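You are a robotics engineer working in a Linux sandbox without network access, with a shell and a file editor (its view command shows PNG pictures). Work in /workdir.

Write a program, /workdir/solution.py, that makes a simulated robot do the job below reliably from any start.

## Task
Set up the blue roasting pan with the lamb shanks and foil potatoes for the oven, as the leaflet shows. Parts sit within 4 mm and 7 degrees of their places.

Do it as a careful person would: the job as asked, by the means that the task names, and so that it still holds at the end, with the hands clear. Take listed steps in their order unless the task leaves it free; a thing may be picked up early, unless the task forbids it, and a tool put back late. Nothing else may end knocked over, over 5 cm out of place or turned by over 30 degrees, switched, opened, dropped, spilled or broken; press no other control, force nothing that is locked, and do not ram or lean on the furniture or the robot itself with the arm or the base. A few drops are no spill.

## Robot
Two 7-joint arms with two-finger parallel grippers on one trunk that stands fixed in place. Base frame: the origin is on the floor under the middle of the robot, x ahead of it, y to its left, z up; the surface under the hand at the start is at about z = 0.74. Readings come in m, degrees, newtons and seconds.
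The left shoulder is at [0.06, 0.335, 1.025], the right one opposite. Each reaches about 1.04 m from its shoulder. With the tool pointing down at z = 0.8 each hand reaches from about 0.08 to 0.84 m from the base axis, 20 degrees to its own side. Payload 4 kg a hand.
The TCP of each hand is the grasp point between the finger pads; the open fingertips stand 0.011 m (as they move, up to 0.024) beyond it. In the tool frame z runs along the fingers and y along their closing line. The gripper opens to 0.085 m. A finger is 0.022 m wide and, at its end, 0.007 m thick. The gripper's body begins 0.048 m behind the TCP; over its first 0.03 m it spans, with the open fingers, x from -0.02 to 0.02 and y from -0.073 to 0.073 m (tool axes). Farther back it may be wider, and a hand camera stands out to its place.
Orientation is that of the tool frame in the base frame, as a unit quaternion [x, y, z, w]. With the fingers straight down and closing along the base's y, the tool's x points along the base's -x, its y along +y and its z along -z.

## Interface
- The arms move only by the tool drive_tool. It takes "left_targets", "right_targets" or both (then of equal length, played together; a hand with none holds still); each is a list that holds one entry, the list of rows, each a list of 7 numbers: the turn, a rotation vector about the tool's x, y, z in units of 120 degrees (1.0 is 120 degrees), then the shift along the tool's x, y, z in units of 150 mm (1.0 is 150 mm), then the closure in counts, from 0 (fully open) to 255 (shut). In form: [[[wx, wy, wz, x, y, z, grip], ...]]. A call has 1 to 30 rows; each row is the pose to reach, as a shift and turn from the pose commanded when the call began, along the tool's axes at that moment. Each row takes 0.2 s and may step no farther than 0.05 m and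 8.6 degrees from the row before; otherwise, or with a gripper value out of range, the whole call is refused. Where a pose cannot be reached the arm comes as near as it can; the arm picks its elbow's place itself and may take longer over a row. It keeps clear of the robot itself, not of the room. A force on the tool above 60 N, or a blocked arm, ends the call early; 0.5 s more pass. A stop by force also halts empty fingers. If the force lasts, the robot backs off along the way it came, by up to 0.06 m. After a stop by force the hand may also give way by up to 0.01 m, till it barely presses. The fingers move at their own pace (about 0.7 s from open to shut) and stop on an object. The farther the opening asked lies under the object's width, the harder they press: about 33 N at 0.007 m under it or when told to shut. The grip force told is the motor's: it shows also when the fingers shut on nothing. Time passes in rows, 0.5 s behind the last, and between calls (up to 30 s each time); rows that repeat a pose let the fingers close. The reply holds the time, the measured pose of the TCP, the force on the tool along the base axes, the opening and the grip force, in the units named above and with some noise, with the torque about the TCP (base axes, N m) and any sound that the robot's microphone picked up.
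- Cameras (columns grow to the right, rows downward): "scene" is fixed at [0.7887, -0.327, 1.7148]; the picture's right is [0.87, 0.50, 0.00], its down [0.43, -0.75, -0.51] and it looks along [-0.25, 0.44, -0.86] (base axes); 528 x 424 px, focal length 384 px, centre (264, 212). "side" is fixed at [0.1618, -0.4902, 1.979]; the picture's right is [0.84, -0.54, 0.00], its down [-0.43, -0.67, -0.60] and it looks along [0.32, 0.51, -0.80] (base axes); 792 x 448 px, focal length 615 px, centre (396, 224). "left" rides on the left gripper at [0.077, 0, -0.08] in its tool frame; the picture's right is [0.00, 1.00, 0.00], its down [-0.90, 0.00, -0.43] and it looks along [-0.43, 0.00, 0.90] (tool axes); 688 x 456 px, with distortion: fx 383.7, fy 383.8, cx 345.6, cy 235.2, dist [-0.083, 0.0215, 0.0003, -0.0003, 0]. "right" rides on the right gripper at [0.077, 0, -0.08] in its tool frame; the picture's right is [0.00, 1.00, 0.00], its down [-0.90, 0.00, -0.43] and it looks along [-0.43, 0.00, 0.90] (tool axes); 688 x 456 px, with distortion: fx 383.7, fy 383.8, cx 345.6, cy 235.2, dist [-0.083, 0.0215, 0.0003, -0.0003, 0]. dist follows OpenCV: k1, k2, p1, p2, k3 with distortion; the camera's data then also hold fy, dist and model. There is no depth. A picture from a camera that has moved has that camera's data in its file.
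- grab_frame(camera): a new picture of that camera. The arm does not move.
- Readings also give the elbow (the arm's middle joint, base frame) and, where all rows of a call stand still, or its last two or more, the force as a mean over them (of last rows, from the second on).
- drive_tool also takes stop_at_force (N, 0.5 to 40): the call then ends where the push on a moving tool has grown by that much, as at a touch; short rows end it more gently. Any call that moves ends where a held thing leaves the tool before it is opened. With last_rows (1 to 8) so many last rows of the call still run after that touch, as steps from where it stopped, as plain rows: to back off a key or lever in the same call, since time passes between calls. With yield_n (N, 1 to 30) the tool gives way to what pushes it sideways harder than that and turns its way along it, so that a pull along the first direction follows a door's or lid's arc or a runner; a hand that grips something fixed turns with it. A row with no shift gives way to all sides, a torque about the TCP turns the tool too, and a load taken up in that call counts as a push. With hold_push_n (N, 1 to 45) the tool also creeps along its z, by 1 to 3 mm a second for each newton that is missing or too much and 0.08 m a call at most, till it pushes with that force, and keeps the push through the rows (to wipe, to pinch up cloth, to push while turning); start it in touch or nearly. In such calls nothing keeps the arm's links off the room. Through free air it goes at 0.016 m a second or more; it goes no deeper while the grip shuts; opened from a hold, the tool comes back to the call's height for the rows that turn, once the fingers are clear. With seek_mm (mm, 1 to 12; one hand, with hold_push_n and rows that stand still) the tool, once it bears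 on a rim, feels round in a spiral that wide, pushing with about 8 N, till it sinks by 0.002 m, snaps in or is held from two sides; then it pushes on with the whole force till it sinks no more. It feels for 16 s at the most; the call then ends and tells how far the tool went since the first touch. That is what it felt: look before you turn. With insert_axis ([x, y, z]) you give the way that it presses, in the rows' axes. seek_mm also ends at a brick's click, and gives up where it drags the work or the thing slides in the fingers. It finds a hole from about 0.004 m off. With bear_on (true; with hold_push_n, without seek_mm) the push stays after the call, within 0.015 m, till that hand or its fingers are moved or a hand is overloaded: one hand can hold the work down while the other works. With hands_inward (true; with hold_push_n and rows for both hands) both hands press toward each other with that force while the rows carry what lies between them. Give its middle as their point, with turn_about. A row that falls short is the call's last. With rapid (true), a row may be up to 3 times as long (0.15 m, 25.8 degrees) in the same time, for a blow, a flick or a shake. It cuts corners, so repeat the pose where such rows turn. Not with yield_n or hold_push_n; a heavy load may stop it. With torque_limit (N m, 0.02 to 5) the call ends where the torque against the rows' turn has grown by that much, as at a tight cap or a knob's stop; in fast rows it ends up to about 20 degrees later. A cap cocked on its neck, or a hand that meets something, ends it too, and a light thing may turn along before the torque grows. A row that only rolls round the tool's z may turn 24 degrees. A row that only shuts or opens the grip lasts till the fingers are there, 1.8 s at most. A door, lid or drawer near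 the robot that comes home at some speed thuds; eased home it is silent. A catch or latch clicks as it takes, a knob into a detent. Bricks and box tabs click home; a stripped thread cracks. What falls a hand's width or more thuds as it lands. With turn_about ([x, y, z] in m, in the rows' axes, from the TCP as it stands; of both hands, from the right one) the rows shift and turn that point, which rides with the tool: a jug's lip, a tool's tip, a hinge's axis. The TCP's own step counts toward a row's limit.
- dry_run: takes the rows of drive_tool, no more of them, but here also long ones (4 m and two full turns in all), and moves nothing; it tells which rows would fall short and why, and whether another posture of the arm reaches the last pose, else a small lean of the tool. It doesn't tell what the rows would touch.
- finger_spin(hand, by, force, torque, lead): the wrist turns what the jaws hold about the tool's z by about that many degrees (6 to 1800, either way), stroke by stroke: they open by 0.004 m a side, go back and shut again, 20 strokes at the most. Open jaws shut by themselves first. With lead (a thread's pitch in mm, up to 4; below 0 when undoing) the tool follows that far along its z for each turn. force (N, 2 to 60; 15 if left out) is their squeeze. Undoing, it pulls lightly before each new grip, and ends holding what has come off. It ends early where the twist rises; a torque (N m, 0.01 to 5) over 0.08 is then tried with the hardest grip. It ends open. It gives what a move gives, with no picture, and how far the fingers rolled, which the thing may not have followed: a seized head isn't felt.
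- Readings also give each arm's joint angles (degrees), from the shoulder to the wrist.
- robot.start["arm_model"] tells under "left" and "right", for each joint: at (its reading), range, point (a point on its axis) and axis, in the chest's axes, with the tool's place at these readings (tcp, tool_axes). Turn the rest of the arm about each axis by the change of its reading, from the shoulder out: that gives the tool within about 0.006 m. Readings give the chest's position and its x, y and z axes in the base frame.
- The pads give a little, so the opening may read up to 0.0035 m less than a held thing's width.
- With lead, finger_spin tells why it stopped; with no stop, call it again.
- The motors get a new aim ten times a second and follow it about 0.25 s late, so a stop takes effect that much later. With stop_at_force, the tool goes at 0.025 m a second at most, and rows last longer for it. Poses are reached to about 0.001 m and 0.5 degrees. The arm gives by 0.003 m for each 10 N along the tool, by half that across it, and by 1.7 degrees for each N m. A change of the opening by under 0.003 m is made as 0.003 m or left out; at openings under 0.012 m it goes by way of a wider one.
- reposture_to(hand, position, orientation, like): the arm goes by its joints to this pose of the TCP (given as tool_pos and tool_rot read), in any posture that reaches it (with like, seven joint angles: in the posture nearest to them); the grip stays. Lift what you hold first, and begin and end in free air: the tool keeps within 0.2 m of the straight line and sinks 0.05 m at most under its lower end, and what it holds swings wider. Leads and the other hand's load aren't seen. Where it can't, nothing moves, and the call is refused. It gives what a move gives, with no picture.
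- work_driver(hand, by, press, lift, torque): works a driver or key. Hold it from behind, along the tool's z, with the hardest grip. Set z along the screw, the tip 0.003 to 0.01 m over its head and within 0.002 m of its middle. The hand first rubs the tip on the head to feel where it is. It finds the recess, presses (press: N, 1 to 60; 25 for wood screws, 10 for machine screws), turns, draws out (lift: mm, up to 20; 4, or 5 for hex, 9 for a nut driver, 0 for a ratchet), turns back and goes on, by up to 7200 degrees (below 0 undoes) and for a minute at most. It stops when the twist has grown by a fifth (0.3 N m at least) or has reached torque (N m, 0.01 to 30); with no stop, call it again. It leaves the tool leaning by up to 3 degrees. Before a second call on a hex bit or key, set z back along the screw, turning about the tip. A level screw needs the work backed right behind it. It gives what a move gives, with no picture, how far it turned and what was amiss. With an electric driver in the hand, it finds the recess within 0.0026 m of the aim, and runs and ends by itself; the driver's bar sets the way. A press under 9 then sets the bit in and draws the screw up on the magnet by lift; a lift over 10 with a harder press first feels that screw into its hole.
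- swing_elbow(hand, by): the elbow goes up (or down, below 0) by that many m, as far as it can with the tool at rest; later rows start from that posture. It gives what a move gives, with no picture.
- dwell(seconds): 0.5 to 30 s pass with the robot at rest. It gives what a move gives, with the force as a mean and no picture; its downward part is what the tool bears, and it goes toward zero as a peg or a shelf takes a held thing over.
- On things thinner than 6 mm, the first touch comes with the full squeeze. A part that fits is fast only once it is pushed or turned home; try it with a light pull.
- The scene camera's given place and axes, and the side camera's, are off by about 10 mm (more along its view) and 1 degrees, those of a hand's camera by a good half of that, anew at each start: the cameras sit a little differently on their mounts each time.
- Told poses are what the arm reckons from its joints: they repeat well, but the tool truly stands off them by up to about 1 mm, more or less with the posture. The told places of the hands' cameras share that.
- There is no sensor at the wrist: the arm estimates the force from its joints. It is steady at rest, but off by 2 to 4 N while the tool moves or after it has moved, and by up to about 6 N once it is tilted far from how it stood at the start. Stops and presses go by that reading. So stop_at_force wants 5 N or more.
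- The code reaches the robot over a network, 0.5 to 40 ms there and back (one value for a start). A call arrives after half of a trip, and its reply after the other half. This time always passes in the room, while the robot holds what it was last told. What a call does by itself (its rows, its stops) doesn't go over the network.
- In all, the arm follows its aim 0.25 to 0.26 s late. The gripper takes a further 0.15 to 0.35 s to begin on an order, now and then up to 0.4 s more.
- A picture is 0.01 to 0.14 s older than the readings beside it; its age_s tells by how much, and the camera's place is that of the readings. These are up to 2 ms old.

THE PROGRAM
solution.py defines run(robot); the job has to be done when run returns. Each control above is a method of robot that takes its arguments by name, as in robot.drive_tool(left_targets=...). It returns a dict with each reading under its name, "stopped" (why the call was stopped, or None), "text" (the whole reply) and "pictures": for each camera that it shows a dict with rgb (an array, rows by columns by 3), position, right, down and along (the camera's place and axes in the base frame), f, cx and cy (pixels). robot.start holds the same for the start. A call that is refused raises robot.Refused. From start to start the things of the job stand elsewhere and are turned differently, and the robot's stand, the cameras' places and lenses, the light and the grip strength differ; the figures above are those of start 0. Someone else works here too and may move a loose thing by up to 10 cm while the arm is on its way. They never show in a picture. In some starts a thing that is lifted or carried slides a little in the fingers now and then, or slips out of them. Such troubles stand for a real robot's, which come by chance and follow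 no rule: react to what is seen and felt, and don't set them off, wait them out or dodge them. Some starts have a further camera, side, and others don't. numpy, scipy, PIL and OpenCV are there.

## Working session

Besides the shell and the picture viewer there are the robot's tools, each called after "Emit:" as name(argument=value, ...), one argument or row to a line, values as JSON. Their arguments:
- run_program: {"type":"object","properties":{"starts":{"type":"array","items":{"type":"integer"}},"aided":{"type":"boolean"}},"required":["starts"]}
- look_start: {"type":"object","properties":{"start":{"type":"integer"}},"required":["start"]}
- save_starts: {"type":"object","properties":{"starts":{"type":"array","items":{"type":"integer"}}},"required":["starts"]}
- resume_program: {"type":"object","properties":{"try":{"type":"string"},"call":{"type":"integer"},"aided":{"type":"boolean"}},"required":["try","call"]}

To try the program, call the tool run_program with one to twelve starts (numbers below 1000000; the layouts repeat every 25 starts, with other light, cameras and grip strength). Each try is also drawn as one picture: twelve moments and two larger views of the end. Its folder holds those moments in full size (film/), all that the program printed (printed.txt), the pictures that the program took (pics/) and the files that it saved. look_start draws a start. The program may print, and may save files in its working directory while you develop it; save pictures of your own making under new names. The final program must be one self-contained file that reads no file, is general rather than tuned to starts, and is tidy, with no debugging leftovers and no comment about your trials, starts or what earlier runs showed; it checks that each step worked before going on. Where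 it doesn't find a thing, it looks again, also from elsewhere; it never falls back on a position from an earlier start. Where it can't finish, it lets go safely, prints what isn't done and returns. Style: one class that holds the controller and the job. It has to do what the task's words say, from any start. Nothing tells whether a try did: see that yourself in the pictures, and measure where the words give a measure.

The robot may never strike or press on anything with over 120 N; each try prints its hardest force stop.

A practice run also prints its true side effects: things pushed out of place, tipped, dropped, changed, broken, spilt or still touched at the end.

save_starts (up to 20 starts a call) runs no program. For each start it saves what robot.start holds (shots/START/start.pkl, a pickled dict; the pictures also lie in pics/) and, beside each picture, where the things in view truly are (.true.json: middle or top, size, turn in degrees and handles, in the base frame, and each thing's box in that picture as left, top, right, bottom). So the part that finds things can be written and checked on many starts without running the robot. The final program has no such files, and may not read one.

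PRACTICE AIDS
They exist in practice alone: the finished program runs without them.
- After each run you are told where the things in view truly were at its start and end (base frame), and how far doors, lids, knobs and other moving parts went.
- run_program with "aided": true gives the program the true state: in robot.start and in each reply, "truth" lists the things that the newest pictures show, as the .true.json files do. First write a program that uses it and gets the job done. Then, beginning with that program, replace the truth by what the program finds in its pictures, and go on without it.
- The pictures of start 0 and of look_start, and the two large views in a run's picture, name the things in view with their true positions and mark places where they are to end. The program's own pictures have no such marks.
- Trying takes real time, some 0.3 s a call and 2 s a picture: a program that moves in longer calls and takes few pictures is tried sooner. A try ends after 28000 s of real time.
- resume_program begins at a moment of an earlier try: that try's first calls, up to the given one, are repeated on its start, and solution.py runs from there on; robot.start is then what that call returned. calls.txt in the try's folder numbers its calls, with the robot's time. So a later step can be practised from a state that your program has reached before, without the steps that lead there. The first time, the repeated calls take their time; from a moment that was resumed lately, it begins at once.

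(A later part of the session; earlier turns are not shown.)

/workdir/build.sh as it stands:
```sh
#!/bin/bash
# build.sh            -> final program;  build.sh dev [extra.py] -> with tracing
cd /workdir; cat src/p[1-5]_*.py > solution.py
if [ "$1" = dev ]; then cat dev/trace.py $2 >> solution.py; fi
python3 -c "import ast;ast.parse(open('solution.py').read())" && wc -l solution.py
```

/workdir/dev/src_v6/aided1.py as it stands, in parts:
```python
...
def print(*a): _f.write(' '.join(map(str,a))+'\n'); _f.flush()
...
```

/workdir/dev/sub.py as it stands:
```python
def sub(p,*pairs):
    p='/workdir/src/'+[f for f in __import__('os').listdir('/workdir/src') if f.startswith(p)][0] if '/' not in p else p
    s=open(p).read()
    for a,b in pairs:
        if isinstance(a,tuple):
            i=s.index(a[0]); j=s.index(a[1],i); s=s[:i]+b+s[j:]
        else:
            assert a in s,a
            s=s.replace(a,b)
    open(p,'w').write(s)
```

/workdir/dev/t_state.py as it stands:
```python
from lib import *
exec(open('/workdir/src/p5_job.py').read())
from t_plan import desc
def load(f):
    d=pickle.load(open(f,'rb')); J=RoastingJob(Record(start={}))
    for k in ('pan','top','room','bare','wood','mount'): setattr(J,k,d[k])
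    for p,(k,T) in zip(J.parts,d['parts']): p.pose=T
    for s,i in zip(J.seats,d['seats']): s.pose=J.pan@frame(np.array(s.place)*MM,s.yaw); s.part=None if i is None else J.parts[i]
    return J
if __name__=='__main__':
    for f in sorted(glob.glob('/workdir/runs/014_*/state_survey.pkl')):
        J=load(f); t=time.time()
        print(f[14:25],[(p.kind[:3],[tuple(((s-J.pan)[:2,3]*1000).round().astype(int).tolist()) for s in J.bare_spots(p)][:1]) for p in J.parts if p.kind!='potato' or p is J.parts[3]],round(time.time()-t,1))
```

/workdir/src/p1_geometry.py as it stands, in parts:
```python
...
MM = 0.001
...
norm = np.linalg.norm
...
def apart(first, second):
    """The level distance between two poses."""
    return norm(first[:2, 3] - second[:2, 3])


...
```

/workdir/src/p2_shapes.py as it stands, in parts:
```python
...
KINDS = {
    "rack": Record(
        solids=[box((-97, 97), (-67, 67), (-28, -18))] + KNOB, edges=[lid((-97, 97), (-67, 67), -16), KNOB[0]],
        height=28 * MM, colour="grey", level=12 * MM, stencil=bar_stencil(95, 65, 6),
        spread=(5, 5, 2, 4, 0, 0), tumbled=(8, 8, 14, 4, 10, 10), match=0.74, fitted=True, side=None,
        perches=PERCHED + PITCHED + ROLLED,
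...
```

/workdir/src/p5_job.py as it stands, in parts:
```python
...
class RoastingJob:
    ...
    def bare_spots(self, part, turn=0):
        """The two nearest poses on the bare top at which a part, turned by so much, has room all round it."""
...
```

View /workdir/runs/036_start522/film.png

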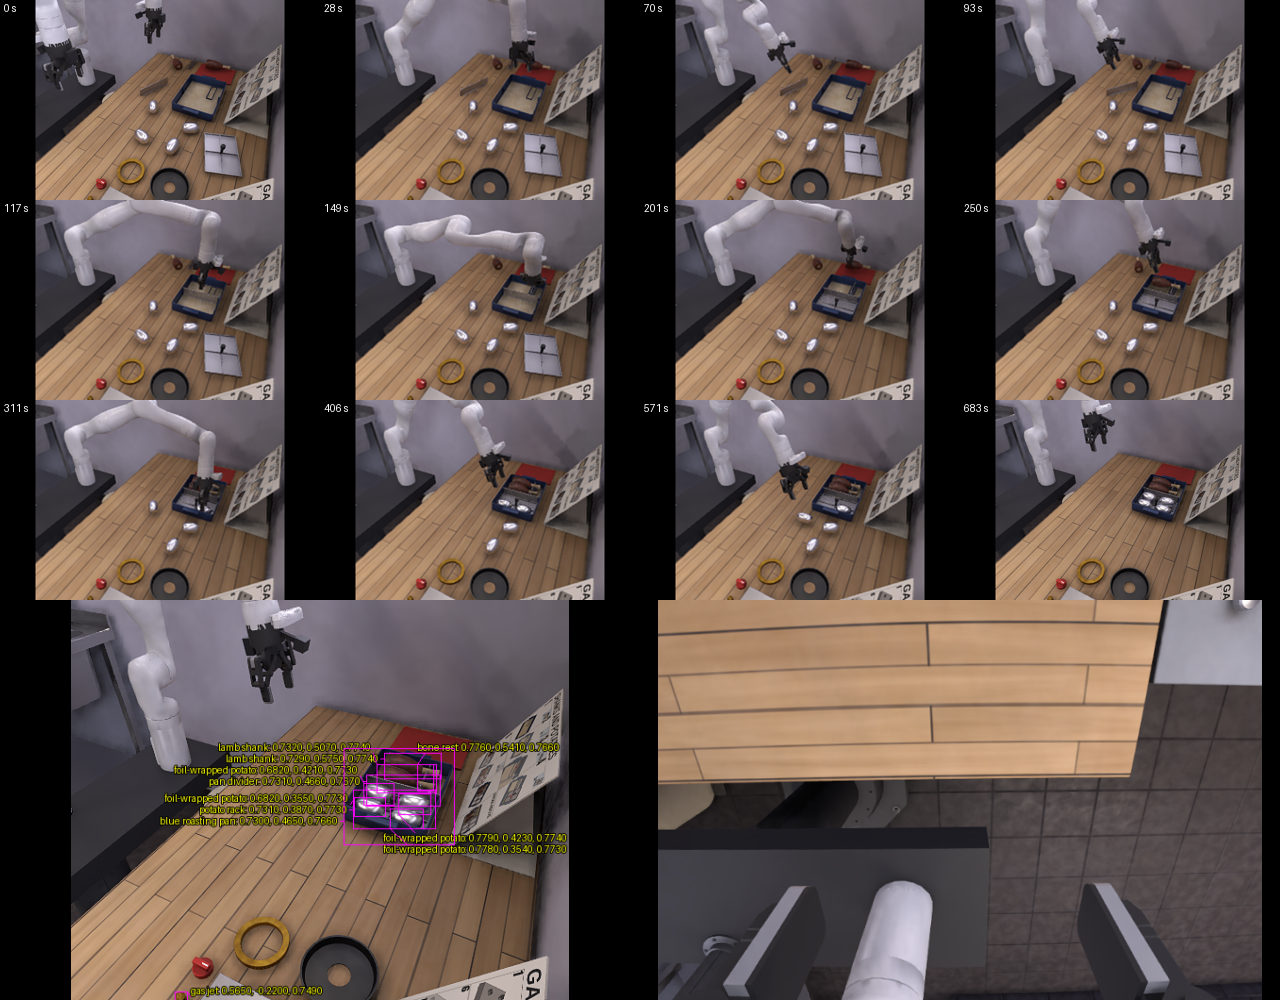

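```bash
cd /workdir; awk '$1>=205 && $1<=345 || $1=="!"' runs/036_start522/dev.txt | cut -c1-150 | grep -v "rim \[" | head -90; echo ------; awk '$1>=95 && $1<=190' runs/036_start602/dev.txt | cut -c1-150 | grep -v "rim \[\|see "
```

```text
      ! 50 stopped in row 5 (left hand): the held thing left the tool; the commanded pose is now the measured one
      ! 136 stopped in row 9 (left hand): the force on the tool changed by as much as was asked; the commanded pose now lies on the row's line, as far
      ! 156 stopped in row 5 (left hand): the held thing left the tool; the commanded pose is now the measured one
      ! 198 stopped in row 9 (left hand): the force on the tool changed by as much as was asked; the commanded pose now lies on the row's line, as far
207 t=322     refresh rack0 1 [  0.8 -77.9  27.9] -179.7 m0.95 TRUE-off [-0.3  0.7  0.1] -0 tilt 0
207 t=322     see potato5 1 1.0 [  49.3 -111.4   25.1] 1.6 m0.64 other 0.40 TRUE-off [-1.2 -0.1  2.9] -3 tilt 0
207 t=322     refine potato5 1 [  48.4 -110.8   28. ] -0.5 m0.59 TRUE-off [-0.2 -0.7  0. ] -1 tilt 0
207 t=322 SEATED potato5 (48, -110, 28) [-0.3 -1.1 -0. ] TRUE-off [-0.5 -1.8  0. ] -1 tilt 0
207 t=322 == seat potato (-48, -110, 28) try 1 cpu 26
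210 t=327     see potato3 1 1.0 [-188.1 -187.4   19. ] 112.5 m0.90 other 0.37 TRUE-off [-0.7  1.2  0. ] -0 tilt 0
210 t=327     refine potato3 1 [-188.1 -187.4   19. ] 112.5 m0.90 TRUE-off [-0.7  1.1  0. ] -0 tilt 0
210 t=327 take potato3 c113 d0 x0 w51 o68 r54 (0,-22) -> [ -47.3 -110.3   28. ] 0.3
213 t=333     close_in potato3 1 [-187.3 -187.7   19. ] 115.6 m0.90 TRUE-off [-0.   1.8  0. ] -4 tilt 0
213 t=333     close_in potato3 2 [-188.1 -187.4   19. ] 112.4 m0.90 TRUE-off [-0.7  1.1  0. ] -0 tilt 0
216 t=338   took 0.05 TRUE-off [-0.8  0.  -0.4] -1 tilt 1
      ! 217 stopped in row 4 (left hand): the held thing left the tool; the commanded pose is now the measured one
218 t=340   SLIPPED 0.0 [-193.3 -189.2  172.6] 112.7 TRUE-off [   8.3  -23.3 -139. ] 0 tilt 39
220 t=344   released 0.0544 TRUE-off [95.5 -1.8  0. ] -1 tilt 0
226 t=351     see potato3 1 1.0 [-169.6 -170.8   19. ] 111.6 m0.90 other 0.17 TRUE-off [0.4 0.2 1. ] 1 tilt 39
226 t=351     refine potato3 1 [-169.6 -170.8   19. ] 111.6 m0.90 TRUE-off [0.4 0.2 1. ] 1 tilt 39
226 t=351 == seat potato (-48, -110, 28) try 2 cpu 28
226 t=351 take potato3 c113 d0 x0 w51 o68 r54 (0,-22) -> [ -47.3 -110.3   28. ] 0.3
229 t=358     close_in potato3 1 [-167.5 -172.4   19. ] 115.4 m0.90 TRUE-off [2.7 1.4 1. ] -2 tilt 39
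229 t=358     close_in potato3 2 [-169.6 -170.8   19. ] 111.6 m0.90 TRUE-off [0.4 0.2 1. ] 1 tilt 39
232 t=363   took 0.0503 TRUE-off [ 0.4 -0.2  0.7] 1 tilt 39
234 t=369   carried 0.0503 [ -47.1 -103.7  112.6] 0.5 TRUE-off [ 1.1 -1.5  1. ] 2 tilt 40
      ! 236 stopped in row 9 (left hand): the force on the tool changed by as much as was asked; the commanded pose now lies on the row's line, as far
237 t=376   lowered [-0.  -0.1  0.8] [0.6, 1.3, -3.6] 0.0503 TRUE-off [ 0.5 -1.2  2. ] 2 tilt 40
239 t=379   released 0.054 TRUE-off [-2.6 -6.2  1. ] -0 tilt 49
245 t=384     refresh rack0 1 [  1.4 -77.4  27.9] -179.7 m0.93 TRUE-off [0.3 1.1 0.1] -0 tilt 0
245 t=384     see potato3 1 1.0 [ -49.9 -114.7   28.9] 0.2 m0.62 other 0.26 TRUE-off [ 0.  -1.8  0.1] -0 tilt 49
245 t=384     refine potato3 1 [ -49.9 -114.8   28. ] 0.1 m0.60 TRUE-off [ 0.  -1.7  1. ] -0 tilt 49
245 t=384 == seat potato (-48, -110, 28) try 3 cpu 30
245 t=384 MAKE-WAY potato3
245 t=384 == seat potato (-48, -110, 28) try 4 cpu 51
248 t=407     refresh rack0 1 [  1.5 -77.3  27.9] -179.7 m0.93 TRUE-off [0.3 1.2 0.1] -0 tilt 0
248 t=407     see potato3 1 1.0 [ -49.9 -114.6   28.9] 0.1 m0.64 other 0.32 TRUE-off [-0.  -1.9  0.1] -0 tilt 49
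248 t=407     refine potato3 1 [ -49.8 -114.6   28. ] 0.0 m0.63 TRUE-off [-0.1 -1.9  1. ] -0 tilt 49
248 t=407 take potato3 c245 d0 x0 w51 o54 r54 (0,-22) -> [ -47.3 -110.3   28. ] 0.3
252 t=417   NOT-TAKEN 0.054 TRUE-off [ -0.2 -23.  -49.3] 0 tilt 49
258 t=422     refresh rack0 1 [  1.4 -77.3  27.9] -179.7 m0.93 TRUE-off [0.2 1.2 0.1] -0 tilt 0
258 t=422     see potato3 1 1.0 [ -50.  -114.7   28.9] 0.6 m0.64 other 0.24 TRUE-off [ 0.1 -1.8  0.1] -1 tilt 49
258 t=422     refine potato3 1 [ -49.9 -114.7   28. ] 0.6 m0.62 TRUE-off [ 0.  -1.8  1. ] -1 tilt 49
258 t=422 == seat potato (-48, -110, 28) try 5 cpu 54
258 t=422 MAKE-WAY potato3
258 t=422 == seat potato (-48, -110, 28) try 6 cpu 73
261 t=443     refresh rack0 1 [  1.3 -77.4  27.9] -179.7 m0.93 TRUE-off [0.2 1.1 0.1] -0 tilt 0
261 t=443     see potato3 1 1.0 [ -50.  -114.7   29.2] 0.3 m0.63 other 0.25 TRUE-off [ 0.1 -1.8 -0.2] -0 tilt 49
261 t=443     refine potato3 1 [ -49.9 -114.8   28. ] 0.4 m0.60 TRUE-off [-0.  -1.7  1. ] -0 tilt 49
261 t=443 take potato3 c215 d0 x0 w51 o60 r54 (0,-20) -> [ -47.3 -110.3   28. ] 0.3
      ! 264 stopped in row 2 (left hand): the force on the tool changed by as much as was asked; the commanded pose now lies on the row's line, as far
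265 t=452   NOT-TAKEN 0.0599 TRUE-off [  0.3 -23.1 -58.4] -0 tilt 49
271 t=458     refresh rack0 1 [  1.3 -77.5  27.9] -179.7 m0.92 TRUE-off [0.2 1.  0.1] -0 tilt 0
271 t=458     see potato3 1 1.0 [ -50.  -114.7   28.7] -0.4 m0.67 other 0.29 TRUE-off [ 0.1 -1.8  0.3] 0 tilt 49
271 t=458     refine potato3 1 [ -49.9 -114.7   28. ] -0.5 m0.66 TRUE-off [ 0.1 -1.8  1. ] 1 tilt 49
271 t=458 == seat potato (-48, -110, 28) try 7 cpu 76
271 t=458 MAKE-WAY potato3
271 t=458 == seat potato (-48, -110, 28) try 8 cpu 94
274 t=479     refresh rack0 1 [  1.2 -77.3  27.9] -179.7 m0.93 TRUE-off [0.  1.2 0.1] -0 tilt 0
274 t=479     see potato3 1 1.0 [ -50.2 -114.6   28.8] 0.1 m0.62 other 0.26 TRUE-off [ 0.3 -1.9  0.2] -0 tilt 49
274 t=479     refine potato3 1 [ -50.1 -114.6   28. ] 0.1 m0.61 TRUE-off [ 0.3 -1.9  1. ] -0 tilt 49
274 t=479 take potato3 c273 d0 x0 w51 o54 r54 (0,-20) -> [ -47.3 -110.3   28. ] 0.3
278 t=488   NOT-TAKEN 0.054 TRUE-off [  1.  -20.2 -50.7] 0 tilt 49
284 t=494     refresh rack0 1 [  1.4 -77.4  27.9] -179.7 m0.91 TRUE-off [0.3 1.1 0.1] -0 tilt 0
284 t=494     see potato3 1 1.0 [ -49.9 -114.6   28.6] -0.4 m0.65 other 0.28 TRUE-off [-0.  -1.9  0.4] 0 tilt 49
284 t=494     refine potato3 1 [ -49.9 -114.6   28. ] -0.4 m0.64 TRUE-off [-0.  -1.9  1. ] 0 tilt 49
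284 t=494 == seat potato (-48, -110, 28) try 9 cpu 98
284 t=494 MAKE-WAY potato3
284 t=494 == seat potato (-48, -110, 28) try 10 cpu 116
287 t=515     refresh rack0 1 [  1.4 -77.4  27.9] -179.7 m0.91 TRUE-off [0.3 1.1 0.1] -0 tilt 0
287 t=515     see potato3 1 1.0 [ -49.9 -114.8   28.7] 0.4 m0.64 other 0.26 TRUE-off [-0.  -1.7  0.3] -0 tilt 49
287 t=515     refine potato3 1 [ -49.8 -114.8   28. ] 0.5 m0.63 TRUE-off [-0.1 -1.7  1. ] -1 tilt 49
287 t=515 take potato3 c227 d0 x0 w51 o60 r54 (0,-20) -> [ -47.3 -110.3   28. ] 0.3
291 t=524   NOT-TAKEN 0.0599 TRUE-off [  0.3 -20.5 -50.9] -1 tilt 49
297 t=530     refresh rack0 1 [  1.4 -77.4  27.9] -179.7 m0.91 TRUE-off [0.3 1.1 0.1] -0 tilt 0
297 t=530     see potato3 1 1.0 [ -49.8 -114.7   28.8] 0.1 m0.63 other 0.21 TRUE-off [-0.1 -1.9  0.2] -0 tilt 49
297 t=530     refine potato3 1 [ -49.8 -114.7   28. ] 0.1 m0.62 TRUE-off [-0.1 -1.8  1. ] -0 tilt 49
297 t=530 == seat potato (-48, -110, 28) try 11 cpu 120
297 t=530 MAKE-WAY potato3
297 t=530 take potato3 c270 d0 x0 w79 o85 r85 (-10,0) -> [ -97. -235.   19.] -179.9
301 t=546   took 0.0784 TRUE-off [ 0.2 -1.5  1. ] 0 tilt 48
304 t=554   carried 0.0784 [ -99.2 -234.   108.4] -90.1 TRUE-off [-0.5 -0.4  1.5] 0 tilt 47
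      ! 306 stopped in row 9 (left hand): the force on the tool changed by as much as was asked; the commanded pose now lies on the row's line, as far
307 t=561   lowered [-0.2 -0.1  1.1] [-1.0, -0.9, -0.8] 0.0784 TRUE-off [-0.1 -0.5  2. ] 1 tilt 47
309 t=563   released 0.0851 TRUE-off [3.9 2.5 1. ] -0 tilt 39
315 t=572     see potato3 1 1.0 [ -99.1 -238.1   19. ] 179.1 m0.90 other 0.19 TRUE-off [ 1.8 -0.6  1. ] 1 tilt 39
315 t=572     refine potato3 1 [ -99.1 -238.1   19. ] 179.1 m0.90 TRUE-off [ 1.8 -0.6  1. ] 1 tilt 39
315 t=572 == seat potato (-48, -110, 28) try 12 cpu 127
318 t=576     see potato4 1 1.0 [  -1.6 -370.3   19. ] 85.5 m0.90 other 0.00 TRUE-off [-1.3  0.1  0. ] -1 tilt 0
318 t=576     refine potato4 1 [  -1.7 -370.3   19. ] 85.5 m0.90 TRUE-off [-1.3  0.1  0. ] -1 tilt 0
------
 97 t=157     refine rest7 1 [45.9 76.4 22.5] 90.2 m0.91 TRUE-off [-0.4 -0.1 -1.5] -0 tilt 0
 97 t=157 SEATED rest7 (46, 76, 21) [ 0.3 -0.   1.5] TRUE-off [-0.1 -0.1  0. ] -0 tilt 0
 97 t=157 == seat rack (0, -77, 28) try 1 cpu 17
100 t=162     refine rack0 1 [ 131.9 -318.8   23. ] 69.0 m0.92 TRUE-off [-0.2 -0.1  0. ] 0 tilt 0
100 t=162 take rack0 c12 d0 x0 w18 o40 r40 (4,-14) -> [  0.2 -77.   28. ] 0.1
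103 t=166     close_in rack0 1 [ 131.9 -319.    24.1] 69.0 m0.95 TRUE-off [-0.  -0.1 -1.1] -0 tilt 0
103 t=166     close_in rack0 2 [ 132.  -318.7   23. ] 69.0 m0.88 TRUE-off [-0.3 -0.1  0. ] 0 tilt 0
106 t=171   took 0.0175 TRUE-off [-0.3  0.   0.9] 0 tilt 0
108 t=178   carried 0.0175 [ -0.5 -73.8 134.1] -74.9 TRUE-off [-0.4  0.9 -3.4] 3 tilt 0
109 t=181   BLOCKED [-0.3  0.4 25.6] [-0.9, 2.5, -0.6] 0.0185 TRUE-off [-0.2 -6.  23. ] -1 tilt 22
111 t=187   carried 0.0179 [ 128.8 -318.3  134.7] -6.0 TRUE-off [ 0.5 -4.9 -2. ] -1 tilt 21
114 t=194   lowered [-0.8  0.2  3.6] [-0.1, -0.5, -2.5] 0.0175 TRUE-off [0.2 1.2 0. ] 4 tilt 0
116 t=197   released 0.04 TRUE-off [ 131.3 -241.3   -5. ] 73 tilt 0
122 t=203     refresh rest7 1 [46.  76.4 22.5] 90.2 m0.89 TRUE-off [-0.4 -0.  -1.5] -0 tilt 0
122 t=203     refresh divider8 1 [ 1.  -1.1 21.7] 0.4 m0.91 TRUE-off [-0.   1.1  0.3] -0 tilt 0
125 t=205     refresh divider8 1 [ 0.6  0.3 21.7] 0.4 m0.90 TRUE-off [ 0.3 -0.3  0.3] -0 tilt 0
131 t=211     refine rack0 1 [ 131.5 -318.1   23. ] 73.4 m0.94 TRUE-off [ 0.3 -0.4  0. ] -0 tilt 0
131 t=211 == seat rack (0, -77, 28) try 2 cpu 19
131 t=211 take rack0 c12 d0 x0 w18 o40 r40 (4,14) -> [  0.2 -77.   28. ] -179.9
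134 t=214     close_in rack0 1 [ 131.8 -318.3   23.8] 73.4 m0.95 TRUE-off [ 0.3 -0.1 -0.8] -0 tilt 0
134 t=214     close_in rack0 2 [ 131.6 -318.3   23. ] 73.4 m0.91 TRUE-off [ 0.4 -0.2  0. ] -0 tilt 0
137 t=219   took 0.0175 TRUE-off [ 0.5  0.6 -1.2] -1 tilt 0
140 t=227   carried 0.0175 [ -0.1 -80.1 134.7] 75.0 TRUE-off [-0.3  0.9 -4. ] -3 tilt 1
141 t=229   BLOCKED [-0.5  0.7 46.6] [0.1, 1.0, -3.0] 0.0175 TRUE-off [-0.8  0.  43. ] -2 tilt 3
144 t=237   carried 0.0175 [ 129.2 -317.3  133.7] -31.9 TRUE-off [-0.3  1.1 -3. ] -2 tilt 3
147 t=244   lowered [0.3 0.1 3.8] [-0.5, -0.5, 4.1] 0.0175 TRUE-off [0.1 0.7 0. ] -2 tilt 0
149 t=247   released 0.04 TRUE-off [-130.3  241.3   -5. ] 71 tilt 0
155 t=254     refresh rest7 1 [46.3 76.2 22.5] 90.2 m0.89 TRUE-off [-0.2  0.3 -1.5] -0 tilt 0
155 t=254     refresh divider8 1 [ 1.3 -1.2 21.7] 0.4 m0.91 TRUE-off [-0.3  1.2  0.3] -0 tilt 0
158 t=257     refresh divider8 1 [ 0.6 -0.1 21.7] 0.4 m0.91 TRUE-off [0.4 0.1 0.3] -0 tilt 0
164 t=263     refine rack0 1 [ 130.9 -317.9   23. ] 71.6 m0.95 TRUE-off [-0.1 -0.1  0. ] -1 tilt 0
164 t=263 == seat rack (0, -77, 28) try 3 cpu 20
164 t=263 take rack0 c12 d0 x0 w18 o40 r40 (7,-13) -> [  0.2 -77.   28. ] 0.1
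167 t=266     close_in rack0 1 [ 130.7 -318.1   24. ] 71.6 m0.95 TRUE-off [ 0.2 -0.2 -1. ] -1 tilt 0
167 t=266     close_in rack0 2 [ 130.8 -317.8   23. ] 71.6 m0.90 TRUE-off [-0.1 -0.2  0. ] -1 tilt 0
170 t=272   took 0.0175 TRUE-off [-0.3 -0.9 -0.3] -1 tilt 0
172 t=278   carried 0.0175 [ -0.6 -75.  136.1] -60.1 TRUE-off [-0.  -1.3 -0.4] 0 tilt 0
174 t=283   lowered [-0.2  0.2  0.3] [-0.3, 0.8, 0.0] 0.0175 TRUE-off [-0.2 -1.   0. ] -0 tilt 0
176 t=285   released 0.04 TRUE-off [-0.2 -1.   0. ] -0 tilt 0
182 t=292     refresh divider8 1 [ 0.8 -0.2 21.7] 0.3 m0.87 TRUE-off [0.2 0.2 0.3] -0 tilt 0
188 t=298   tumbled rack0 [  0.2 -77.8  28.9] -0.1 TRUE-off [-0.3 -0.2 -0.9] 0 tilt 0
188 t=298     refine rack0 3 [  0.2 -77.8  28.9] -0.1 m0.94 TRUE-off [-0.2 -0.2 -0.9] 0 tilt 0
188 t=298 SEATED rack0 (0, -77, 28) [ 0.  -0.8  0.9] TRUE-off [-0.2 -1.   0. ] -0 tilt 0
188 t=298 == seat shank (0, 109, 29) try 1 cpu 22
```

```bash
cd /workdir/dev; cat > e1.py <<'E'
from sub import sub
sub('p5',
('''                cost = grip.cost + 0.05 * norm(turns, 1) + 40 * sum(grip is plan.grip for plan in part.failed)
''','''                cost = grip.cost + 0.05 * norm(turns, 1) + 40 * self.setbacks(part, grip)
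'''),
('''    def plan(self, part, goals''','''    def setbacks(self, part, grip):
        """How often this grip has failed on a part, and grips like it where the part lies now."""
        return sum((grip is plan.grip) + (grip.width == plan.grip.width and apart(plan.start, part.pose) < 4 * MM)
                   for plan in part.failed)

    def plan(self, part, goals'''),
("if seat.tries > 14:","if seat.tries > 20:"))
E
python3 e1.py; cat > t_x.py <<'E'
from t_state import *
import os
for f in sorted(glob.glob('/workdir/runs/036_start522/state_2*.pkl')):
    J=load(f); p=J.parts[3]; seat=J.seats[6]
    for lee in (1,2,3):
        J.leeway=lee*MM; out=[]
        for name,goals,gr in (('pinch79',[seat.pose],[g for g in KINDS['potato'].pinches if g.width>0.07]),('grip79',J.bare_spots(p),[g for g in KINDS['potato'].grips if g.width>0.07]),('pinch51',[seat.pose],[g for g in KINDS['potato'].pinches if g.width<0.07])):
            pl=J.plan(p,goals,gr); out.append((name,pl and round(pl.cost)))
        print(os.path.basename(f),lee,out)
E
timeout 400 python3 t_x.py
```

```text
state_245.pkl 1 [('pinch79', None), ('grip79', None), ('pinch51', None)]
state_245.pkl 2 [('pinch79', 306), ('grip79', 275), ('pinch51', 217)]
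state_245.pkl 3 [('pinch79', 306), ('grip79', 275), ('pinch51', 217)]
state_258.pkl 1 [('pinch79', None), ('grip79', None), ('pinch51', None)]
state_258.pkl 2 [('pinch79', 306), ('grip79', 275), ('pinch51', 215)]
state_258.pkl 3 [('pinch79', 306), ('grip79', 275), ('pinch51', 215)]
state_271.pkl 1 [('pinch79', None), ('grip79', None), ('pinch51', None)]
state_271.pkl 2 [('pinch79', 307), ('grip79', 279), ('pinch51', 213)]
state_271.pkl 3 [('pinch79', 307), ('grip79', 279), ('pinch51', 213)]
state_284.pkl 1 [('pinch79', None), ('grip79', None), ('pinch51', None)]
state_284.pkl 2 [('pinch79', 307), ('grip79', 276), ('pinch51', 214)]
state_284.pkl 3 [('pinch79', 307), ('grip79', 276), ('pinch51', 214)]
state_297.pkl 1 [('pinch79', None), ('grip79', 270), ('pinch51', None)]
state_297.pkl 2 [('pinch79', 307), ('grip79', 270), ('pinch51', 214)]
state_297.pkl 3 [('pinch79', 307), ('grip79', 270), ('pinch51', 214)]
```

```bash
cd /workdir; ./build.sh dev
```

```text
1665 solution.py
```

Emit:
run_program(
  starts=[603,604,605,606,607,608,610,611,612,613,614,615],
  aided=true,
)

```text
start 603: the program ran to its end; ended at 518 s after 337 calls; force stops 0; side effects: none; picture: runs/037_start603/film.png
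truly, at the start (base frame, m): pan divider middle [0.518, 0.274, 0.762], turned 8.0 degrees; bone rest middle [0.415, 0.439, 0.761], turned 13.0 degrees; potato rack middle [0.846, 0.004, 0.768], turned -97.0 degrees; lamb shank middle [0.694, 0.643, 0.779], turned 4.0 degrees; lamb shank middle [0.352, 0.598, 0.769], turned 24.0 degrees; foil-wrapped potato middle [0.493, 0.097, 0.764], turned -67.0 degrees; foil-wrapped potato middle [0.438, 0.303, 0.764], turned -119.0 degrees; foil-wrapped potato middle [0.665, 0.061, 0.764], turned -109.0 degrees; foil-wrapped potato middle [0.489, -0.025, 0.764], turned 119.0 degrees; red meat board middle [0.693, 0.597, 0.745], turned -90.0 degrees; flame ring middle [0.58, -0.22, 0.746], turned -90.0 degrees; gas knob middle [0.513, -0.31, 0.752], turned -90.0 degrees; blue roasting pan middle [0.68, 0.315, 0.766], turned -90.0 degrees
truly, at the end (base frame, m): pan divider middle [0.68, 0.316, 0.767], turned 90.0 degrees; bone rest middle [0.726, 0.391, 0.766], turned 90.0 degrees; potato rack middle [0.681, 0.237, 0.773], turned -90.0 degrees; lamb shank middle [0.681, 0.423, 0.774], turned 0.0 degrees; lamb shank middle [0.68, 0.359, 0.774], turned 1.0 degrees; foil-wrapped potato middle [0.727, 0.204, 0.773], turned 0.0 degrees; foil-wrapped potato middle [0.729, 0.271, 0.773], turned -179.0 degrees; foil-wrapped potato middle [0.63, 0.203, 0.773], turned 178.0 degrees; foil-wrapped potato middle [0.633, 0.272, 0.773], turned 180.0 degrees; blue roasting pan middle [0.68, 0.315, 0.766], turned -90.0 degrees; flame cap middle [0.508, -0.583, 0.747], turned -90.0 degrees
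The pan is set up as the leaflet shows.

start 604: the program ran to its end; ended at 401 s after 268 calls; force stops 0; side effects: none; picture: runs/037_start604/film.png
truly, at the start (base frame, m): pan divider middle [0.511, 0.348, 0.762], turned 179.0 degrees; bone rest middle [0.542, 0.655, 0.761], turned -97.0 degrees; potato rack middle [0.884, 0.051, 0.768], turned -127.0 degrees; lamb shank middle [0.694, 0.693, 0.779], turned 4.0 degrees; lamb shank middle [0.734, 0.611, 0.779], turned 2.0 degrees; foil-wrapped potato middle [0.412, 0.434, 0.764], turned 140.0 degrees; foil-wrapped potato middle [0.591, -0.031, 0.764], turned -102.0 degrees; foil-wrapped potato middle [0.521, 0.127, 0.764], turned -12.0 degrees; foil-wrapped potato middle [0.424, 0.259, 0.764], turned 151.0 degrees; flame ring middle [0.58, -0.17, 0.746], turned -90.0 degrees; gas knob middle [0.513, -0.26, 0.752], turned -90.0 degrees
truly, at the end (base frame, m): pan divider middle [0.679, 0.365, 0.767], turned 90.0 degrees; bone rest middle [0.726, 0.442, 0.766], turned -90.0 degrees; potato rack middle [0.681, 0.289, 0.773], turned -90.0 degrees; lamb shank middle [0.68, 0.408, 0.774], turned 0.0 degrees; lamb shank middle [0.681, 0.474, 0.774], turned 0.0 degrees; foil-wrapped potato middle [0.727, 0.322, 0.773], turned 179.0 degrees; foil-wrapped potato middle [0.631, 0.321, 0.773], turned -1.0 degrees; foil-wrapped potato middle [0.633, 0.254, 0.773], turned 1.0 degrees; foil-wrapped potato middle [0.726, 0.255, 0.773], turned -179.0 degrees; inner crown middle [0.513, -0.447, 0.748], turned -90.0 degrees; blue roasting pan middle [0.68, 0.365, 0.766], turned -90.0 degrees; flame cap middle [0.508, -0.533, 0.747], turned -90.0 degrees
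The pan is set up as the leaflet shows.

start 605: the program ran to its end; ended at 454 s after 298 calls; force stops 0; side effects: none; picture: runs/037_start605/film.png
truly, at the start (base frame, m): pan divider middle [0.417, 0.308, 0.762], turned -79.0 degrees; bone rest middle [0.425, 0.517, 0.761], turned -97.0 degrees; potato rack middle [0.853, 0.073, 0.768], turned -94.0 degrees; lamb shank middle [0.556, 0.7, 0.779], turned 177.0 degrees; lamb shank middle [0.665, 0.605, 0.779], turned -2.0 degrees; foil-wrapped potato middle [0.433, 0.221, 0.764], turned -29.0 degrees; foil-wrapped potato middle [0.647, 0.117, 0.764], turned 153.0 degrees; foil-wrapped potato middle [0.503, -0.051, 0.764], turned -72.0 degrees; foil-wrapped potato middle [0.411, 0.086, 0.764], turned -124.0 degrees; red meat board middle [0.664, 0.651, 0.745], turned -89.0 degrees; blue roasting pan middle [0.68, 0.365, 0.766], turned -90.0 degrees; flame ring middle [0.58, -0.17, 0.746], turned -90.0 degrees; gas knob middle [0.513, -0.26, 0.752], turned -90.0 degrees; gas jet middle [0.515, -0.32, 0.749], turned -90.0 degrees
truly, at the end (base frame, m): pan divider middle [0.68, 0.366, 0.767], turned -90.0 degrees; bone rest middle [0.726, 0.442, 0.766], turned -90.0 degrees; potato rack middle [0.68, 0.288, 0.773], turned -89.0 degrees; lamb shank middle [0.68, 0.408, 0.774], turned 0.0 degrees; lamb shank middle [0.68, 0.475, 0.774], turned 0.0 degrees; foil-wrapped potato middle [0.727, 0.256, 0.773], turned 0.0 degrees; foil-wrapped potato middle [0.727, 0.32, 0.773], turned -179.0 degrees; foil-wrapped potato middle [0.632, 0.321, 0.773], turned -3.0 degrees; foil-wrapped potato middle [0.63, 0.253, 0.773], turned 178.0 degrees; inner crown middle [0.513, -0.447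, 0.748], turned -90.0 degrees; blue roasting pan middle [0.68, 0.365, 0.766], turned -90.0 degrees; gas jet middle [0.515, -0.32, 0.749], turned -90.0 degrees; flame cap middle [0.508, -0.533, 0.747], turned -90.0 degrees; gas knob middle [0.513, -0.26, 0.752], turned -90.0 degrees; ring cover middle [0.616, -0.565, 0.746], turned -90.0 degrees
The pan is set up as the leaflet shows.

start 606: the program ran to its end; ended at 530 s after 328 calls; force stops 0; side effects: none; picture: runs/037_start606/film.png
truly, at the start (base frame, m): pan divider middle [0.482, 0.346, 0.762], turned -4.0 degrees; bone rest middle [0.397, 0.436, 0.761], turned -126.0 degrees; potato rack middle [0.818, 0.036, 0.768], turned -6.0 degrees; lamb shank middle [0.593, 0.708, 0.779], turned -174.0 degrees; lamb shank middle [0.356, 0.575, 0.769], turned -152.0 degrees; foil-wrapped potato middle [0.391, 0.253, 0.764], turned 100.0 degrees; foil-wrapped potato middle [0.444, 0.09, 0.764], turned 159.0 degrees; foil-wrapped potato middle [0.557, 0.143, 0.764], turned -1.0 degrees; foil-wrapped potato middle [0.592, 0.045, 0.764], turned 34.0 degrees; flame cap middle [0.508, -0.533, 0.747], turned -90.0 degrees; inner crown middle [0.513, -0.447, 0.748], turned -90.0 degrees; ring cover middle [0.616, -0.565, 0.746], turned -90.0 degrees; pot support middle [0.569, -0.679, 0.787], turned -90.0 degrees; blue roasting pan middle [0.68, 0.365, 0.766], turned -90.0 degrees; pot support middle [0.615, -0.679, 0.787], turned -90.0 degrees; gas jet middle [0.515, -0.32, 0.749], turned -90.0 degrees
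truly, at the end (base frame, m): pan divider middle [0.68, 0.365, 0.767], turned -90.0 degrees; bone rest middle [0.725, 0.441, 0.766], turned -90.0 degrees; potato rack middle [0.681, 0.288, 0.773], turned 90.0 degrees; lamb shank middle [0.68, 0.409, 0.774], turned 0.0 degrees; lamb shank middle [0.679, 0.473, 0.774], turned 0.0 degrees; foil-wrapped potato middle [0.729, 0.32, 0.773], turned -180.0 degrees; foil-wrapped potato middle [0.728, 0.253, 0.773], turned 179.0 degrees; foil-wrapped potato middle [0.633, 0.321, 0.773], turned -3.0 degrees; foil-wrapped potato middle [0.633, 0.255, 0.773], turned 0.0 degrees; inner crown middle [0.513, -0.447, 0.748], turned -90.0 degrees; blue roasting pan middle [0.68, 0.365, 0.766], turned -90.0 degrees; gas jet middle [0.515, -0.32, 0.749], turned -90.0 degrees; flame cap middle [0.508, -0.533, 0.747], turned -90.0 degrees; gas knob middle [0.513, -0.26, 0.752], turned -90.0 degrees; ring cover middle [0.616, -0.565, 0.746], turned -90.0 degrees; pot support middle [0.569, -0.679, 0.787], turned -90.0 degrees
The pan is set up as the leaflet shows.

start 607: the program ran to its end; ended at 489 s after 315 calls; force stops 0; side effects: none; picture: runs/037_start607/film.png
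truly, at the start (base frame, m): pan divider middle [0.426, 0.399, 0.762], turned 15.0 degrees; bone rest middle [0.379, 0.571, 0.761], turned -174.0 degrees; potato rack middle [0.802, 0.151, 0.768], turned -92.0 degrees; lamb shank middle [0.446, 0.772, 0.769], turned 151.0 degrees; lamb shank middle [0.694, 0.651, 0.779], turned -3.0 degrees; foil-wrapped potato middle [0.405, 0.234, 0.764], turned -73.0 degrees; foil-wrapped potato middle [0.445, 0.098, 0.764], turned -83.0 degrees; foil-wrapped potato middle [0.505, 0.221, 0.764], turned 35.0 degrees; foil-wrapped potato middle [0.626, 0.013, 0.764], turned -9.0 degrees; blue roasting pan middle [0.68, 0.415, 0.766], turned -90.0 degrees; flame ring middle [0.58, -0.12, 0.746], turned -90.0 degrees; gas knob middle [0.513, -0.21, 0.752], turned -90.0 degrees; gas jet middle [0.515, -0.27, 0.749], turned -90.0 degrees
truly, at the end (base frame, m): pan divider middle [0.68, 0.415, 0.767], turned 90.0 degrees; bone rest middle [0.725, 0.492, 0.766], turned -90.0 degrees; potato rack middle [0.68, 0.338, 0.773], turned -90.0 degrees; lamb shank middle [0.679, 0.458, 0.774], turned 0.0 degrees; lamb shank middle [0.682, 0.524, 0.774], turned 0.0 degrees; foil-wrapped potato middle [0.727, 0.37, 0.773], turned -2.0 degrees; foil-wrapped potato middle [0.633, 0.305, 0.773], turned 180.0 degrees; foil-wrapped potato middle [0.729, 0.304, 0.773], turned 1.0 degrees; foil-wrapped potato middle [0.631, 0.37, 0.773], turned 1.0 degrees; blue roasting pan middle [0.68, 0.415, 0.766], turned -90.0 degrees; gas knob middle [0.513, -0.21, 0.752], turned -90.0 degrees
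The pan is set up as the leaflet shows.

start 608: the program ran to its end; ended at 427 s after 288 calls; force stops 0; side effects: none; picture: runs/037_start608/film.png
truly, at the start (base frame, m): pan divider middle [0.433, 0.552, 0.762], turned -111.0 degrees; bone rest middle [0.456, 0.728, 0.761], turned 119.0 degrees; potato rack middle [0.864, 0.132, 0.768], turned -102.0 degrees; lamb shank middle [0.664, 0.767, 0.779], turned 22.0 degrees; lamb shank middle [0.693, 0.651, 0.779], turned -3.0 degrees; foil-wrapped potato middle [0.44, 0.233, 0.764], turned -142.0 degrees; foil-wrapped potato middle [0.567, 0.04, 0.764], turned 148.0 degrees; foil-wrapped potato middle [0.664, 0.132, 0.764], turned 101.0 degrees; foil-wrapped potato middle [0.475, 0.389, 0.764], turned -54.0 degrees; flame ring middle [0.58, -0.12, 0.746], turned -90.0 degrees; gas knob middle [0.513, -0.21, 0.752], turned -90.0 degrees; red meat board middle [0.693, 0.697, 0.745], turned -90.0 degrees; gas jet middle [0.515, -0.27, 0.749], turned -90.0 degrees; blue roasting pan middle [0.68, 0.415, 0.766], turned -90.0 degrees
truly, at the end (base frame, m): pan divider middle [0.681, 0.416, 0.767], turned -90.0 degrees; bone rest middle [0.726, 0.491, 0.766], turned 90.0 degrees; potato rack middle [0.681, 0.339, 0.773], turned -90.0 degrees; lamb shank middle [0.681, 0.524, 0.774], turned 0.0 degrees; lamb shank middle [0.68, 0.457, 0.774], turned 0.0 degrees; foil-wrapped potato middle [0.63, 0.303, 0.773], turned -180.0 degrees; foil-wrapped potato middle [0.632, 0.371, 0.773], turned -180.0 degrees; foil-wrapped potato middle [0.727, 0.37, 0.773], turned -178.0 degrees; foil-wrapped potato middle [0.73, 0.304, 0.773], turned 179.0 degrees; flame cap middle [0.508, -0.483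, 0.747], turned -90.0 degrees; blue roasting pan middle [0.68, 0.415, 0.766], turned -90.0 degrees; gas jet middle [0.515, -0.27, 0.749], turned -90.0 degrees; gas knob middle [0.513, -0.21, 0.752], turned -90.0 degrees
The pan is set up as the leaflet shows.

start 610: the program ran to its end; ended at 521 s after 342 calls; force stops 0; side effects: none; picture: runs/037_start610/film.png
truly, at the start (base frame, m): pan divider middle [0.421, 0.352, 0.762], turned -87.0 degrees; bone rest middle [0.488, 0.443, 0.761], turned -42.0 degrees; potato rack middle [0.782, 0.06, 0.768], turned 147.0 degrees; lamb shank middle [0.694, 0.693, 0.779], turned 4.0 degrees; lamb shank middle [0.694, 0.601, 0.779], turned -3.0 degrees; foil-wrapped potato middle [0.408, 0.219, 0.764], turned 13.0 degrees; foil-wrapped potato middle [0.585, -0.012, 0.764], turned 155.0 degrees; foil-wrapped potato middle [0.612, 0.098, 0.764], turned -45.0 degrees; foil-wrapped potato middle [0.439, 0.015, 0.764], turned -74.0 degrees; flame ring middle [0.58, -0.17, 0.746], turned -90.0 degrees; blue roasting pan middle [0.68, 0.365, 0.766], turned -90.0 degrees; gas knob middle [0.513, -0.26, 0.752], turned -90.0 degrees; gas jet middle [0.515, -0.32, 0.749], turned -90.0 degrees
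truly, at the end (base frame, m): pan divider middle [0.681, 0.365, 0.767], turned -90.0 degrees; bone rest middle [0.726, 0.441, 0.766], turned 90.0 degrees; potato rack middle [0.679, 0.286, 0.773], turned 90.0 degrees; lamb shank middle [0.68, 0.474, 0.774], turned 0.0 degrees; lamb shank middle [0.681, 0.408, 0.774], turned 0.0 degrees; foil-wrapped potato middle [0.728, 0.254, 0.773], turned 0.0 degrees; foil-wrapped potato middle [0.631, 0.323, 0.773], turned 177.0 degrees; foil-wrapped potato middle [0.631, 0.257, 0.773], turned -1.0 degrees; foil-wrapped potato middle [0.728, 0.321, 0.774], turned -1.0 degrees; blue roasting pan middle [0.68, 0.365, 0.766], turned -90.0 degrees; flame cap middle [0.508, -0.533, 0.747], turned -90.0 degrees; gas knob middle [0.513, -0.26, 0.752], turned -90.0 degrees
The pan is set up as the leaflet shows.

start 611: the program ran to its end; ended at 398 s after 267 calls; force stops 0; side effects: none; picture: runs/037_start611/film.png
truly, at the start (base frame, m): pan divider middle [0.501, 0.398, 0.762], turned -146.0 degrees; bone rest middle [0.504, 0.566, 0.761], turned -91.0 degrees; potato rack middle [0.886, -0.041, 0.768], turned -90.0 degrees; lamb shank middle [0.729, 0.642, 0.779], turned -2.0 degrees; lamb shank middle [0.713, 0.547, 0.779], turned -3.0 degrees; foil-wrapped potato middle [0.516, 0.157, 0.764], turned 2.0 degrees; foil-wrapped potato middle [0.457, 0.244, 0.764], turned -5.0 degrees; foil-wrapped potato middle [0.609, -0.058, 0.764], turned -27.0 degrees; foil-wrapped potato middle [0.709, -0.007, 0.764], turned 92.0 degrees; inner crown middle [0.563, -0.497, 0.748], turned -90.0 degrees; flame cap middle [0.558, -0.583, 0.747], turned -90.0 degrees; gas jet middle [0.565, -0.37, 0.749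], turned -90.0 degrees; ring cover middle [0.666, -0.615, 0.746], turned -90.0 degrees; pot support middle [0.619, -0.729, 0.787], turned -90.0 degrees; gas knob middle [0.563, -0.31, 0.752], turned -90.0 degrees; gas ring body middle [0.752, -0.425, 0.778], turned -90.0 degrees
truly, at the end (base frame, m): pan divider middle [0.729, 0.315, 0.767], turned -90.0 degrees; bone rest middle [0.775, 0.391, 0.766], turned -90.0 degrees; potato rack middle [0.731, 0.237, 0.773], turned -90.0 degrees; lamb shank middle [0.732, 0.425, 0.774], turned 0.0 degrees; lamb shank middle [0.729, 0.358, 0.774], turned 0.0 degrees; foil-wrapped potato middle [0.681, 0.206, 0.773], turned 1.0 degrees; foil-wrapped potato middle [0.779, 0.203, 0.773], turned 1.0 degrees; foil-wrapped potato middle [0.681, 0.27, 0.773], turned -1.0 degrees; foil-wrapped potato middle [0.777, 0.271, 0.773], turned -179.0 degrees; gas jet middle [0.565, -0.37, 0.749], turned -90.0 degrees; inner crown middle [0.563, -0.497, 0.748], turned -90.0 degrees; blue roasting pan middle [0.73, 0.315, 0.766], turned -90.0 degrees; gas knob middle [0.563, -0.31, 0.752], turned -90.0 degrees; flame cap middle [0.558, -0.583, 0.747], turned -90.0 degrees
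The pan is set up as the leaflet shows.

start 612: the program ran to its end; ended at 424 s after 277 calls; force stops 0; side effects: none; picture: runs/037_start612/film.png
truly, at the start (base frame, m): pan divider middle [0.416, 0.412, 0.762], turned -86.0 degrees; bone rest middle [0.355, 0.621, 0.761], turned -99.0 degrees; potato rack middle [0.846, 0.107, 0.768], turned 15.0 degrees; lamb shank middle [0.673, 0.783, 0.779], turned 177.0 degrees; lamb shank middle [0.678, 0.668, 0.779], turned -5.0 degrees; foil-wrapped potato middle [0.597, 0.113, 0.764], turned -179.0 degrees; foil-wrapped potato middle [0.406, 0.145, 0.764], turned 143.0 degrees; foil-wrapped potato middle [0.49, 0.334, 0.764], turned -77.0 degrees; foil-wrapped potato middle [0.626, 0.032, 0.764], turned 178.0 degrees; flame ring middle [0.58, -0.12, 0.746], turned -90.0 degrees; gas knob middle [0.513, -0.21, 0.752], turned -90.0 degrees; red meat board middle [0.679, 0.714, 0.745], turned -92.0 degrees; gas jet middle [0.515, -0.27, 0.749], turned -90.0 degrees; blue roasting pan middle [0.68, 0.415, 0.766], turned -90.0 degrees
truly, at the end (base frame, m): pan divider middle [0.681, 0.415, 0.767], turned -90.0 degrees; bone rest middle [0.726, 0.491, 0.766], turned -89.0 degrees; potato rack middle [0.68, 0.337, 0.773], turned 90.0 degrees; lamb shank middle [0.68, 0.458, 0.774], turned 0.0 degrees; lamb shank middle [0.68, 0.524, 0.774], turned 1.0 degrees; foil-wrapped potato middle [0.728, 0.37, 0.773], turned -180.0 degrees; foil-wrapped potato middle [0.632, 0.303, 0.773], turned 178.0 degrees; foil-wrapped potato middle [0.728, 0.303, 0.773], turned 178.0 degrees; foil-wrapped potato middle [0.633, 0.371, 0.773], turned -179.0 degrees; flame cap middle [0.508, -0.483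, 0.747], turned -90.0 degrees; blue roasting pan middle [0.68, 0.415, 0.766], turned -90.0 degrees; gas jet middle [0.515, -0.27, 0.749], turned -90.0 degrees; gas knob middle [0.513, -0.21, 0.752], turned -90.0 degrees
The pan is set up as the leaflet shows.

start 613: the program ran to its end; ended at 506 s after 330 calls; force stops 0; side effects: none; picture: runs/037_start613/film.png
truly, at the start (base frame, m): pan divider middle [0.397, 0.325, 0.762], turned 72.0 degrees; bone rest middle [0.373, 0.599, 0.761], turned 136.0 degrees; potato rack middle [0.88, 0.046, 0.768], turned -88.0 degrees; lamb shank middle [0.669, 0.677, 0.779], turned 2.0 degrees; lamb shank middle [0.697, 0.565, 0.779], turned 0.0 degrees; foil-wrapped potato middle [0.55, 0.078, 0.764], turned -123.0 degrees; foil-wrapped potato middle [0.581, -0.074, 0.764], turned -84.0 degrees; foil-wrapped potato middle [0.44, 0.224, 0.764], turned 37.0 degrees; foil-wrapped potato middle [0.679, -0.076, 0.764], turned 8.0 degrees; blue roasting pan middle [0.68, 0.315, 0.766], turned -90.0 degrees; flame ring middle [0.58, -0.22, 0.746], turned -90.0 degrees; red meat board middle [0.694, 0.611, 0.745], turned -87.0 degrees; gas knob middle [0.513, -0.31, 0.752], turned -90.0 degrees
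truly, at the end (base frame, m): pan divider middle [0.679, 0.316, 0.767], turned 90.0 degrees; bone rest middle [0.725, 0.391, 0.766], turned -90.0 degrees; potato rack middle [0.681, 0.238, 0.773], turned -90.0 degrees; lamb shank middle [0.68, 0.423, 0.774], turned 0.0 degrees; lamb shank middle [0.68, 0.357, 0.774], turned 0.0 degrees; foil-wrapped potato middle [0.632, 0.203, 0.773], turned 179.0 degrees; foil-wrapped potato middle [0.728, 0.272, 0.773], turned -1.0 degrees; foil-wrapped potato middle [0.727, 0.205, 0.773], turned 0.0 degrees; foil-wrapped potato middle [0.633, 0.272, 0.773], turned -1.0 degrees; blue roasting pan middle [0.68, 0.315, 0.766], turned -90.0 degrees; flame cap middle [0.508, -0.583, 0.747], turned -90.0 degrees
The pan is set up as the leaflet shows.

start 614: the program ran to its end; ended at 571 s after 359 calls; force stops 0; side effects: none; picture: runs/037_start614/film.png
truly, at the start (base frame, m): pan divider middle [0.563, 0.418, 0.762], turned 172.0 degrees; bone rest middle [0.464, 0.536, 0.761], turned -163.0 degrees; potato rack middle [0.886, 0.101, 0.768], turned 124.0 degrees; lamb shank middle [0.763, 0.708, 0.779], turned 16.0 degrees; lamb shank middle [0.544, 0.716, 0.769], turned -116.0 degrees; foil-wrapped potato middle [0.686, 0.022, 0.764], turned -62.0 degrees; foil-wrapped potato middle [0.652, 0.123, 0.764], turned 11.0 degrees; foil-wrapped potato middle [0.507, -0.004, 0.764], turned 167.0 degrees; foil-wrapped potato middle [0.45, 0.425, 0.764], turned 131.0 degrees; flame cap middle [0.558, -0.483, 0.747], turned -90.0 degrees; inner crown middle [0.563, -0.397, 0.748], turned -90.0 degrees; pot support middle [0.619, -0.629, 0.787], turned -90.0 degrees; ring cover middle [0.666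, -0.515, 0.746], turned -90.0 degrees; pot support middle [0.665, -0.629, 0.787], turned -90.0 degrees; gas jet middle [0.565, -0.27, 0.749], turned -90.0 degrees; pot support middle [0.711, -0.629, 0.787], turned -90.0 degrees
truly, at the end (base frame, m): pan divider middle [0.73, 0.415, 0.767], turned 90.0 degrees; bone rest middle [0.776, 0.492, 0.766], turned -89.0 degrees; potato rack middle [0.73, 0.338, 0.773], turned 90.0 degrees; lamb shank middle [0.729, 0.524, 0.774], turned 1.0 degrees; lamb shank middle [0.729, 0.458, 0.774], turned 1.0 degrees; foil-wrapped potato middle [0.682, 0.371, 0.773], turned -3.0 degrees; foil-wrapped potato middle [0.779, 0.37, 0.773], turned 0.0 degrees; foil-wrapped potato middle [0.779, 0.304, 0.773], turned 179.0 degrees; foil-wrapped potato middle [0.683, 0.307, 0.773], turned 1.0 degrees; inner crown middle [0.563, -0.397, 0.748], turned -90.0 degrees; flame cap middle [0.558, -0.483, 0.747], turned -90.0 degrees; blue roasting pan middle [0.73, 0.415, 0.766], turned -90.0 degrees; gas jet middle [0.565, -0.27, 0.749], turned -90.0 degrees; gas knob middle [0.563, -0.21, 0.752], turned -90.0 degrees
The pan is set up as the leaflet shows.

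start 615: the program ran to its end; ended at 425 s after 286 calls; force stops 0; side effects: none; picture: runs/037_start615/film.png
truly, at the start (base frame, m): pan divider middle [0.516, 0.268, 0.762], turned 162.0 degrees; bone rest middle [0.493, 0.553, 0.761], turned 1.0 degrees; potato rack middle [0.855, 0.085, 0.768], turned -102.0 degrees; lamb shank middle [0.73, 0.694, 0.779], turned -14.0 degrees; lamb shank middle [0.694, 0.601, 0.779], turned -3.0 degrees; foil-wrapped potato middle [0.486, 0.125, 0.764], turned 0.0 degrees; foil-wrapped potato middle [0.433, 0.035, 0.764], turned 70.0 degrees; foil-wrapped potato middle [0.633, 0.099, 0.764], turned 73.0 degrees; foil-wrapped potato middle [0.618, -0.012, 0.764], turned 68.0 degrees; flame ring middle [0.58, -0.17, 0.746], turned -90.0 degrees; gas knob middle [0.513, -0.26, 0.752], turned -90.0 degrees; gas jet middle [0.515, -0.32, 0.749], turned -90.0 degrees; blue roasting pan middle [0.68, 0.365, 0.766], turned -90.0 degrees; red meat board middle [0.693, 0.647, 0.745], turned -90.0 degrees
truly, at the end (base frame, m): pan divider middle [0.68, 0.365, 0.767], turned 90.0 degrees; bone rest middle [0.726, 0.442, 0.766], turned 90.0 degrees; potato rack middle [0.681, 0.288, 0.773], turned -90.0 degrees; lamb shank middle [0.68, 0.475, 0.774], turned 0.0 degrees; lamb shank middle [0.68, 0.409, 0.774], turned 1.0 degrees; foil-wrapped potato middle [0.729, 0.255, 0.773], turned -1.0 degrees; foil-wrapped potato middle [0.728, 0.322, 0.773], turned -178.0 degrees; foil-wrapped potato middle [0.633, 0.255, 0.773], turned 2.0 degrees; foil-wrapped potato middle [0.632, 0.32, 0.773], turned 179.0 degrees; inner crown middle [0.513, -0.447, 0.748], turned -90.0 degrees; blue roasting pan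 middle [0.68, 0.365, 0.766], turned -90.0 degrees; gas jet middle [0.515, -0.32, 0.749], turned -90.0 degrees; gas knob middle [0.513, -0.26, 0.752], turned -90.0 degrees
The pan is set up as the leaflet shows.
```

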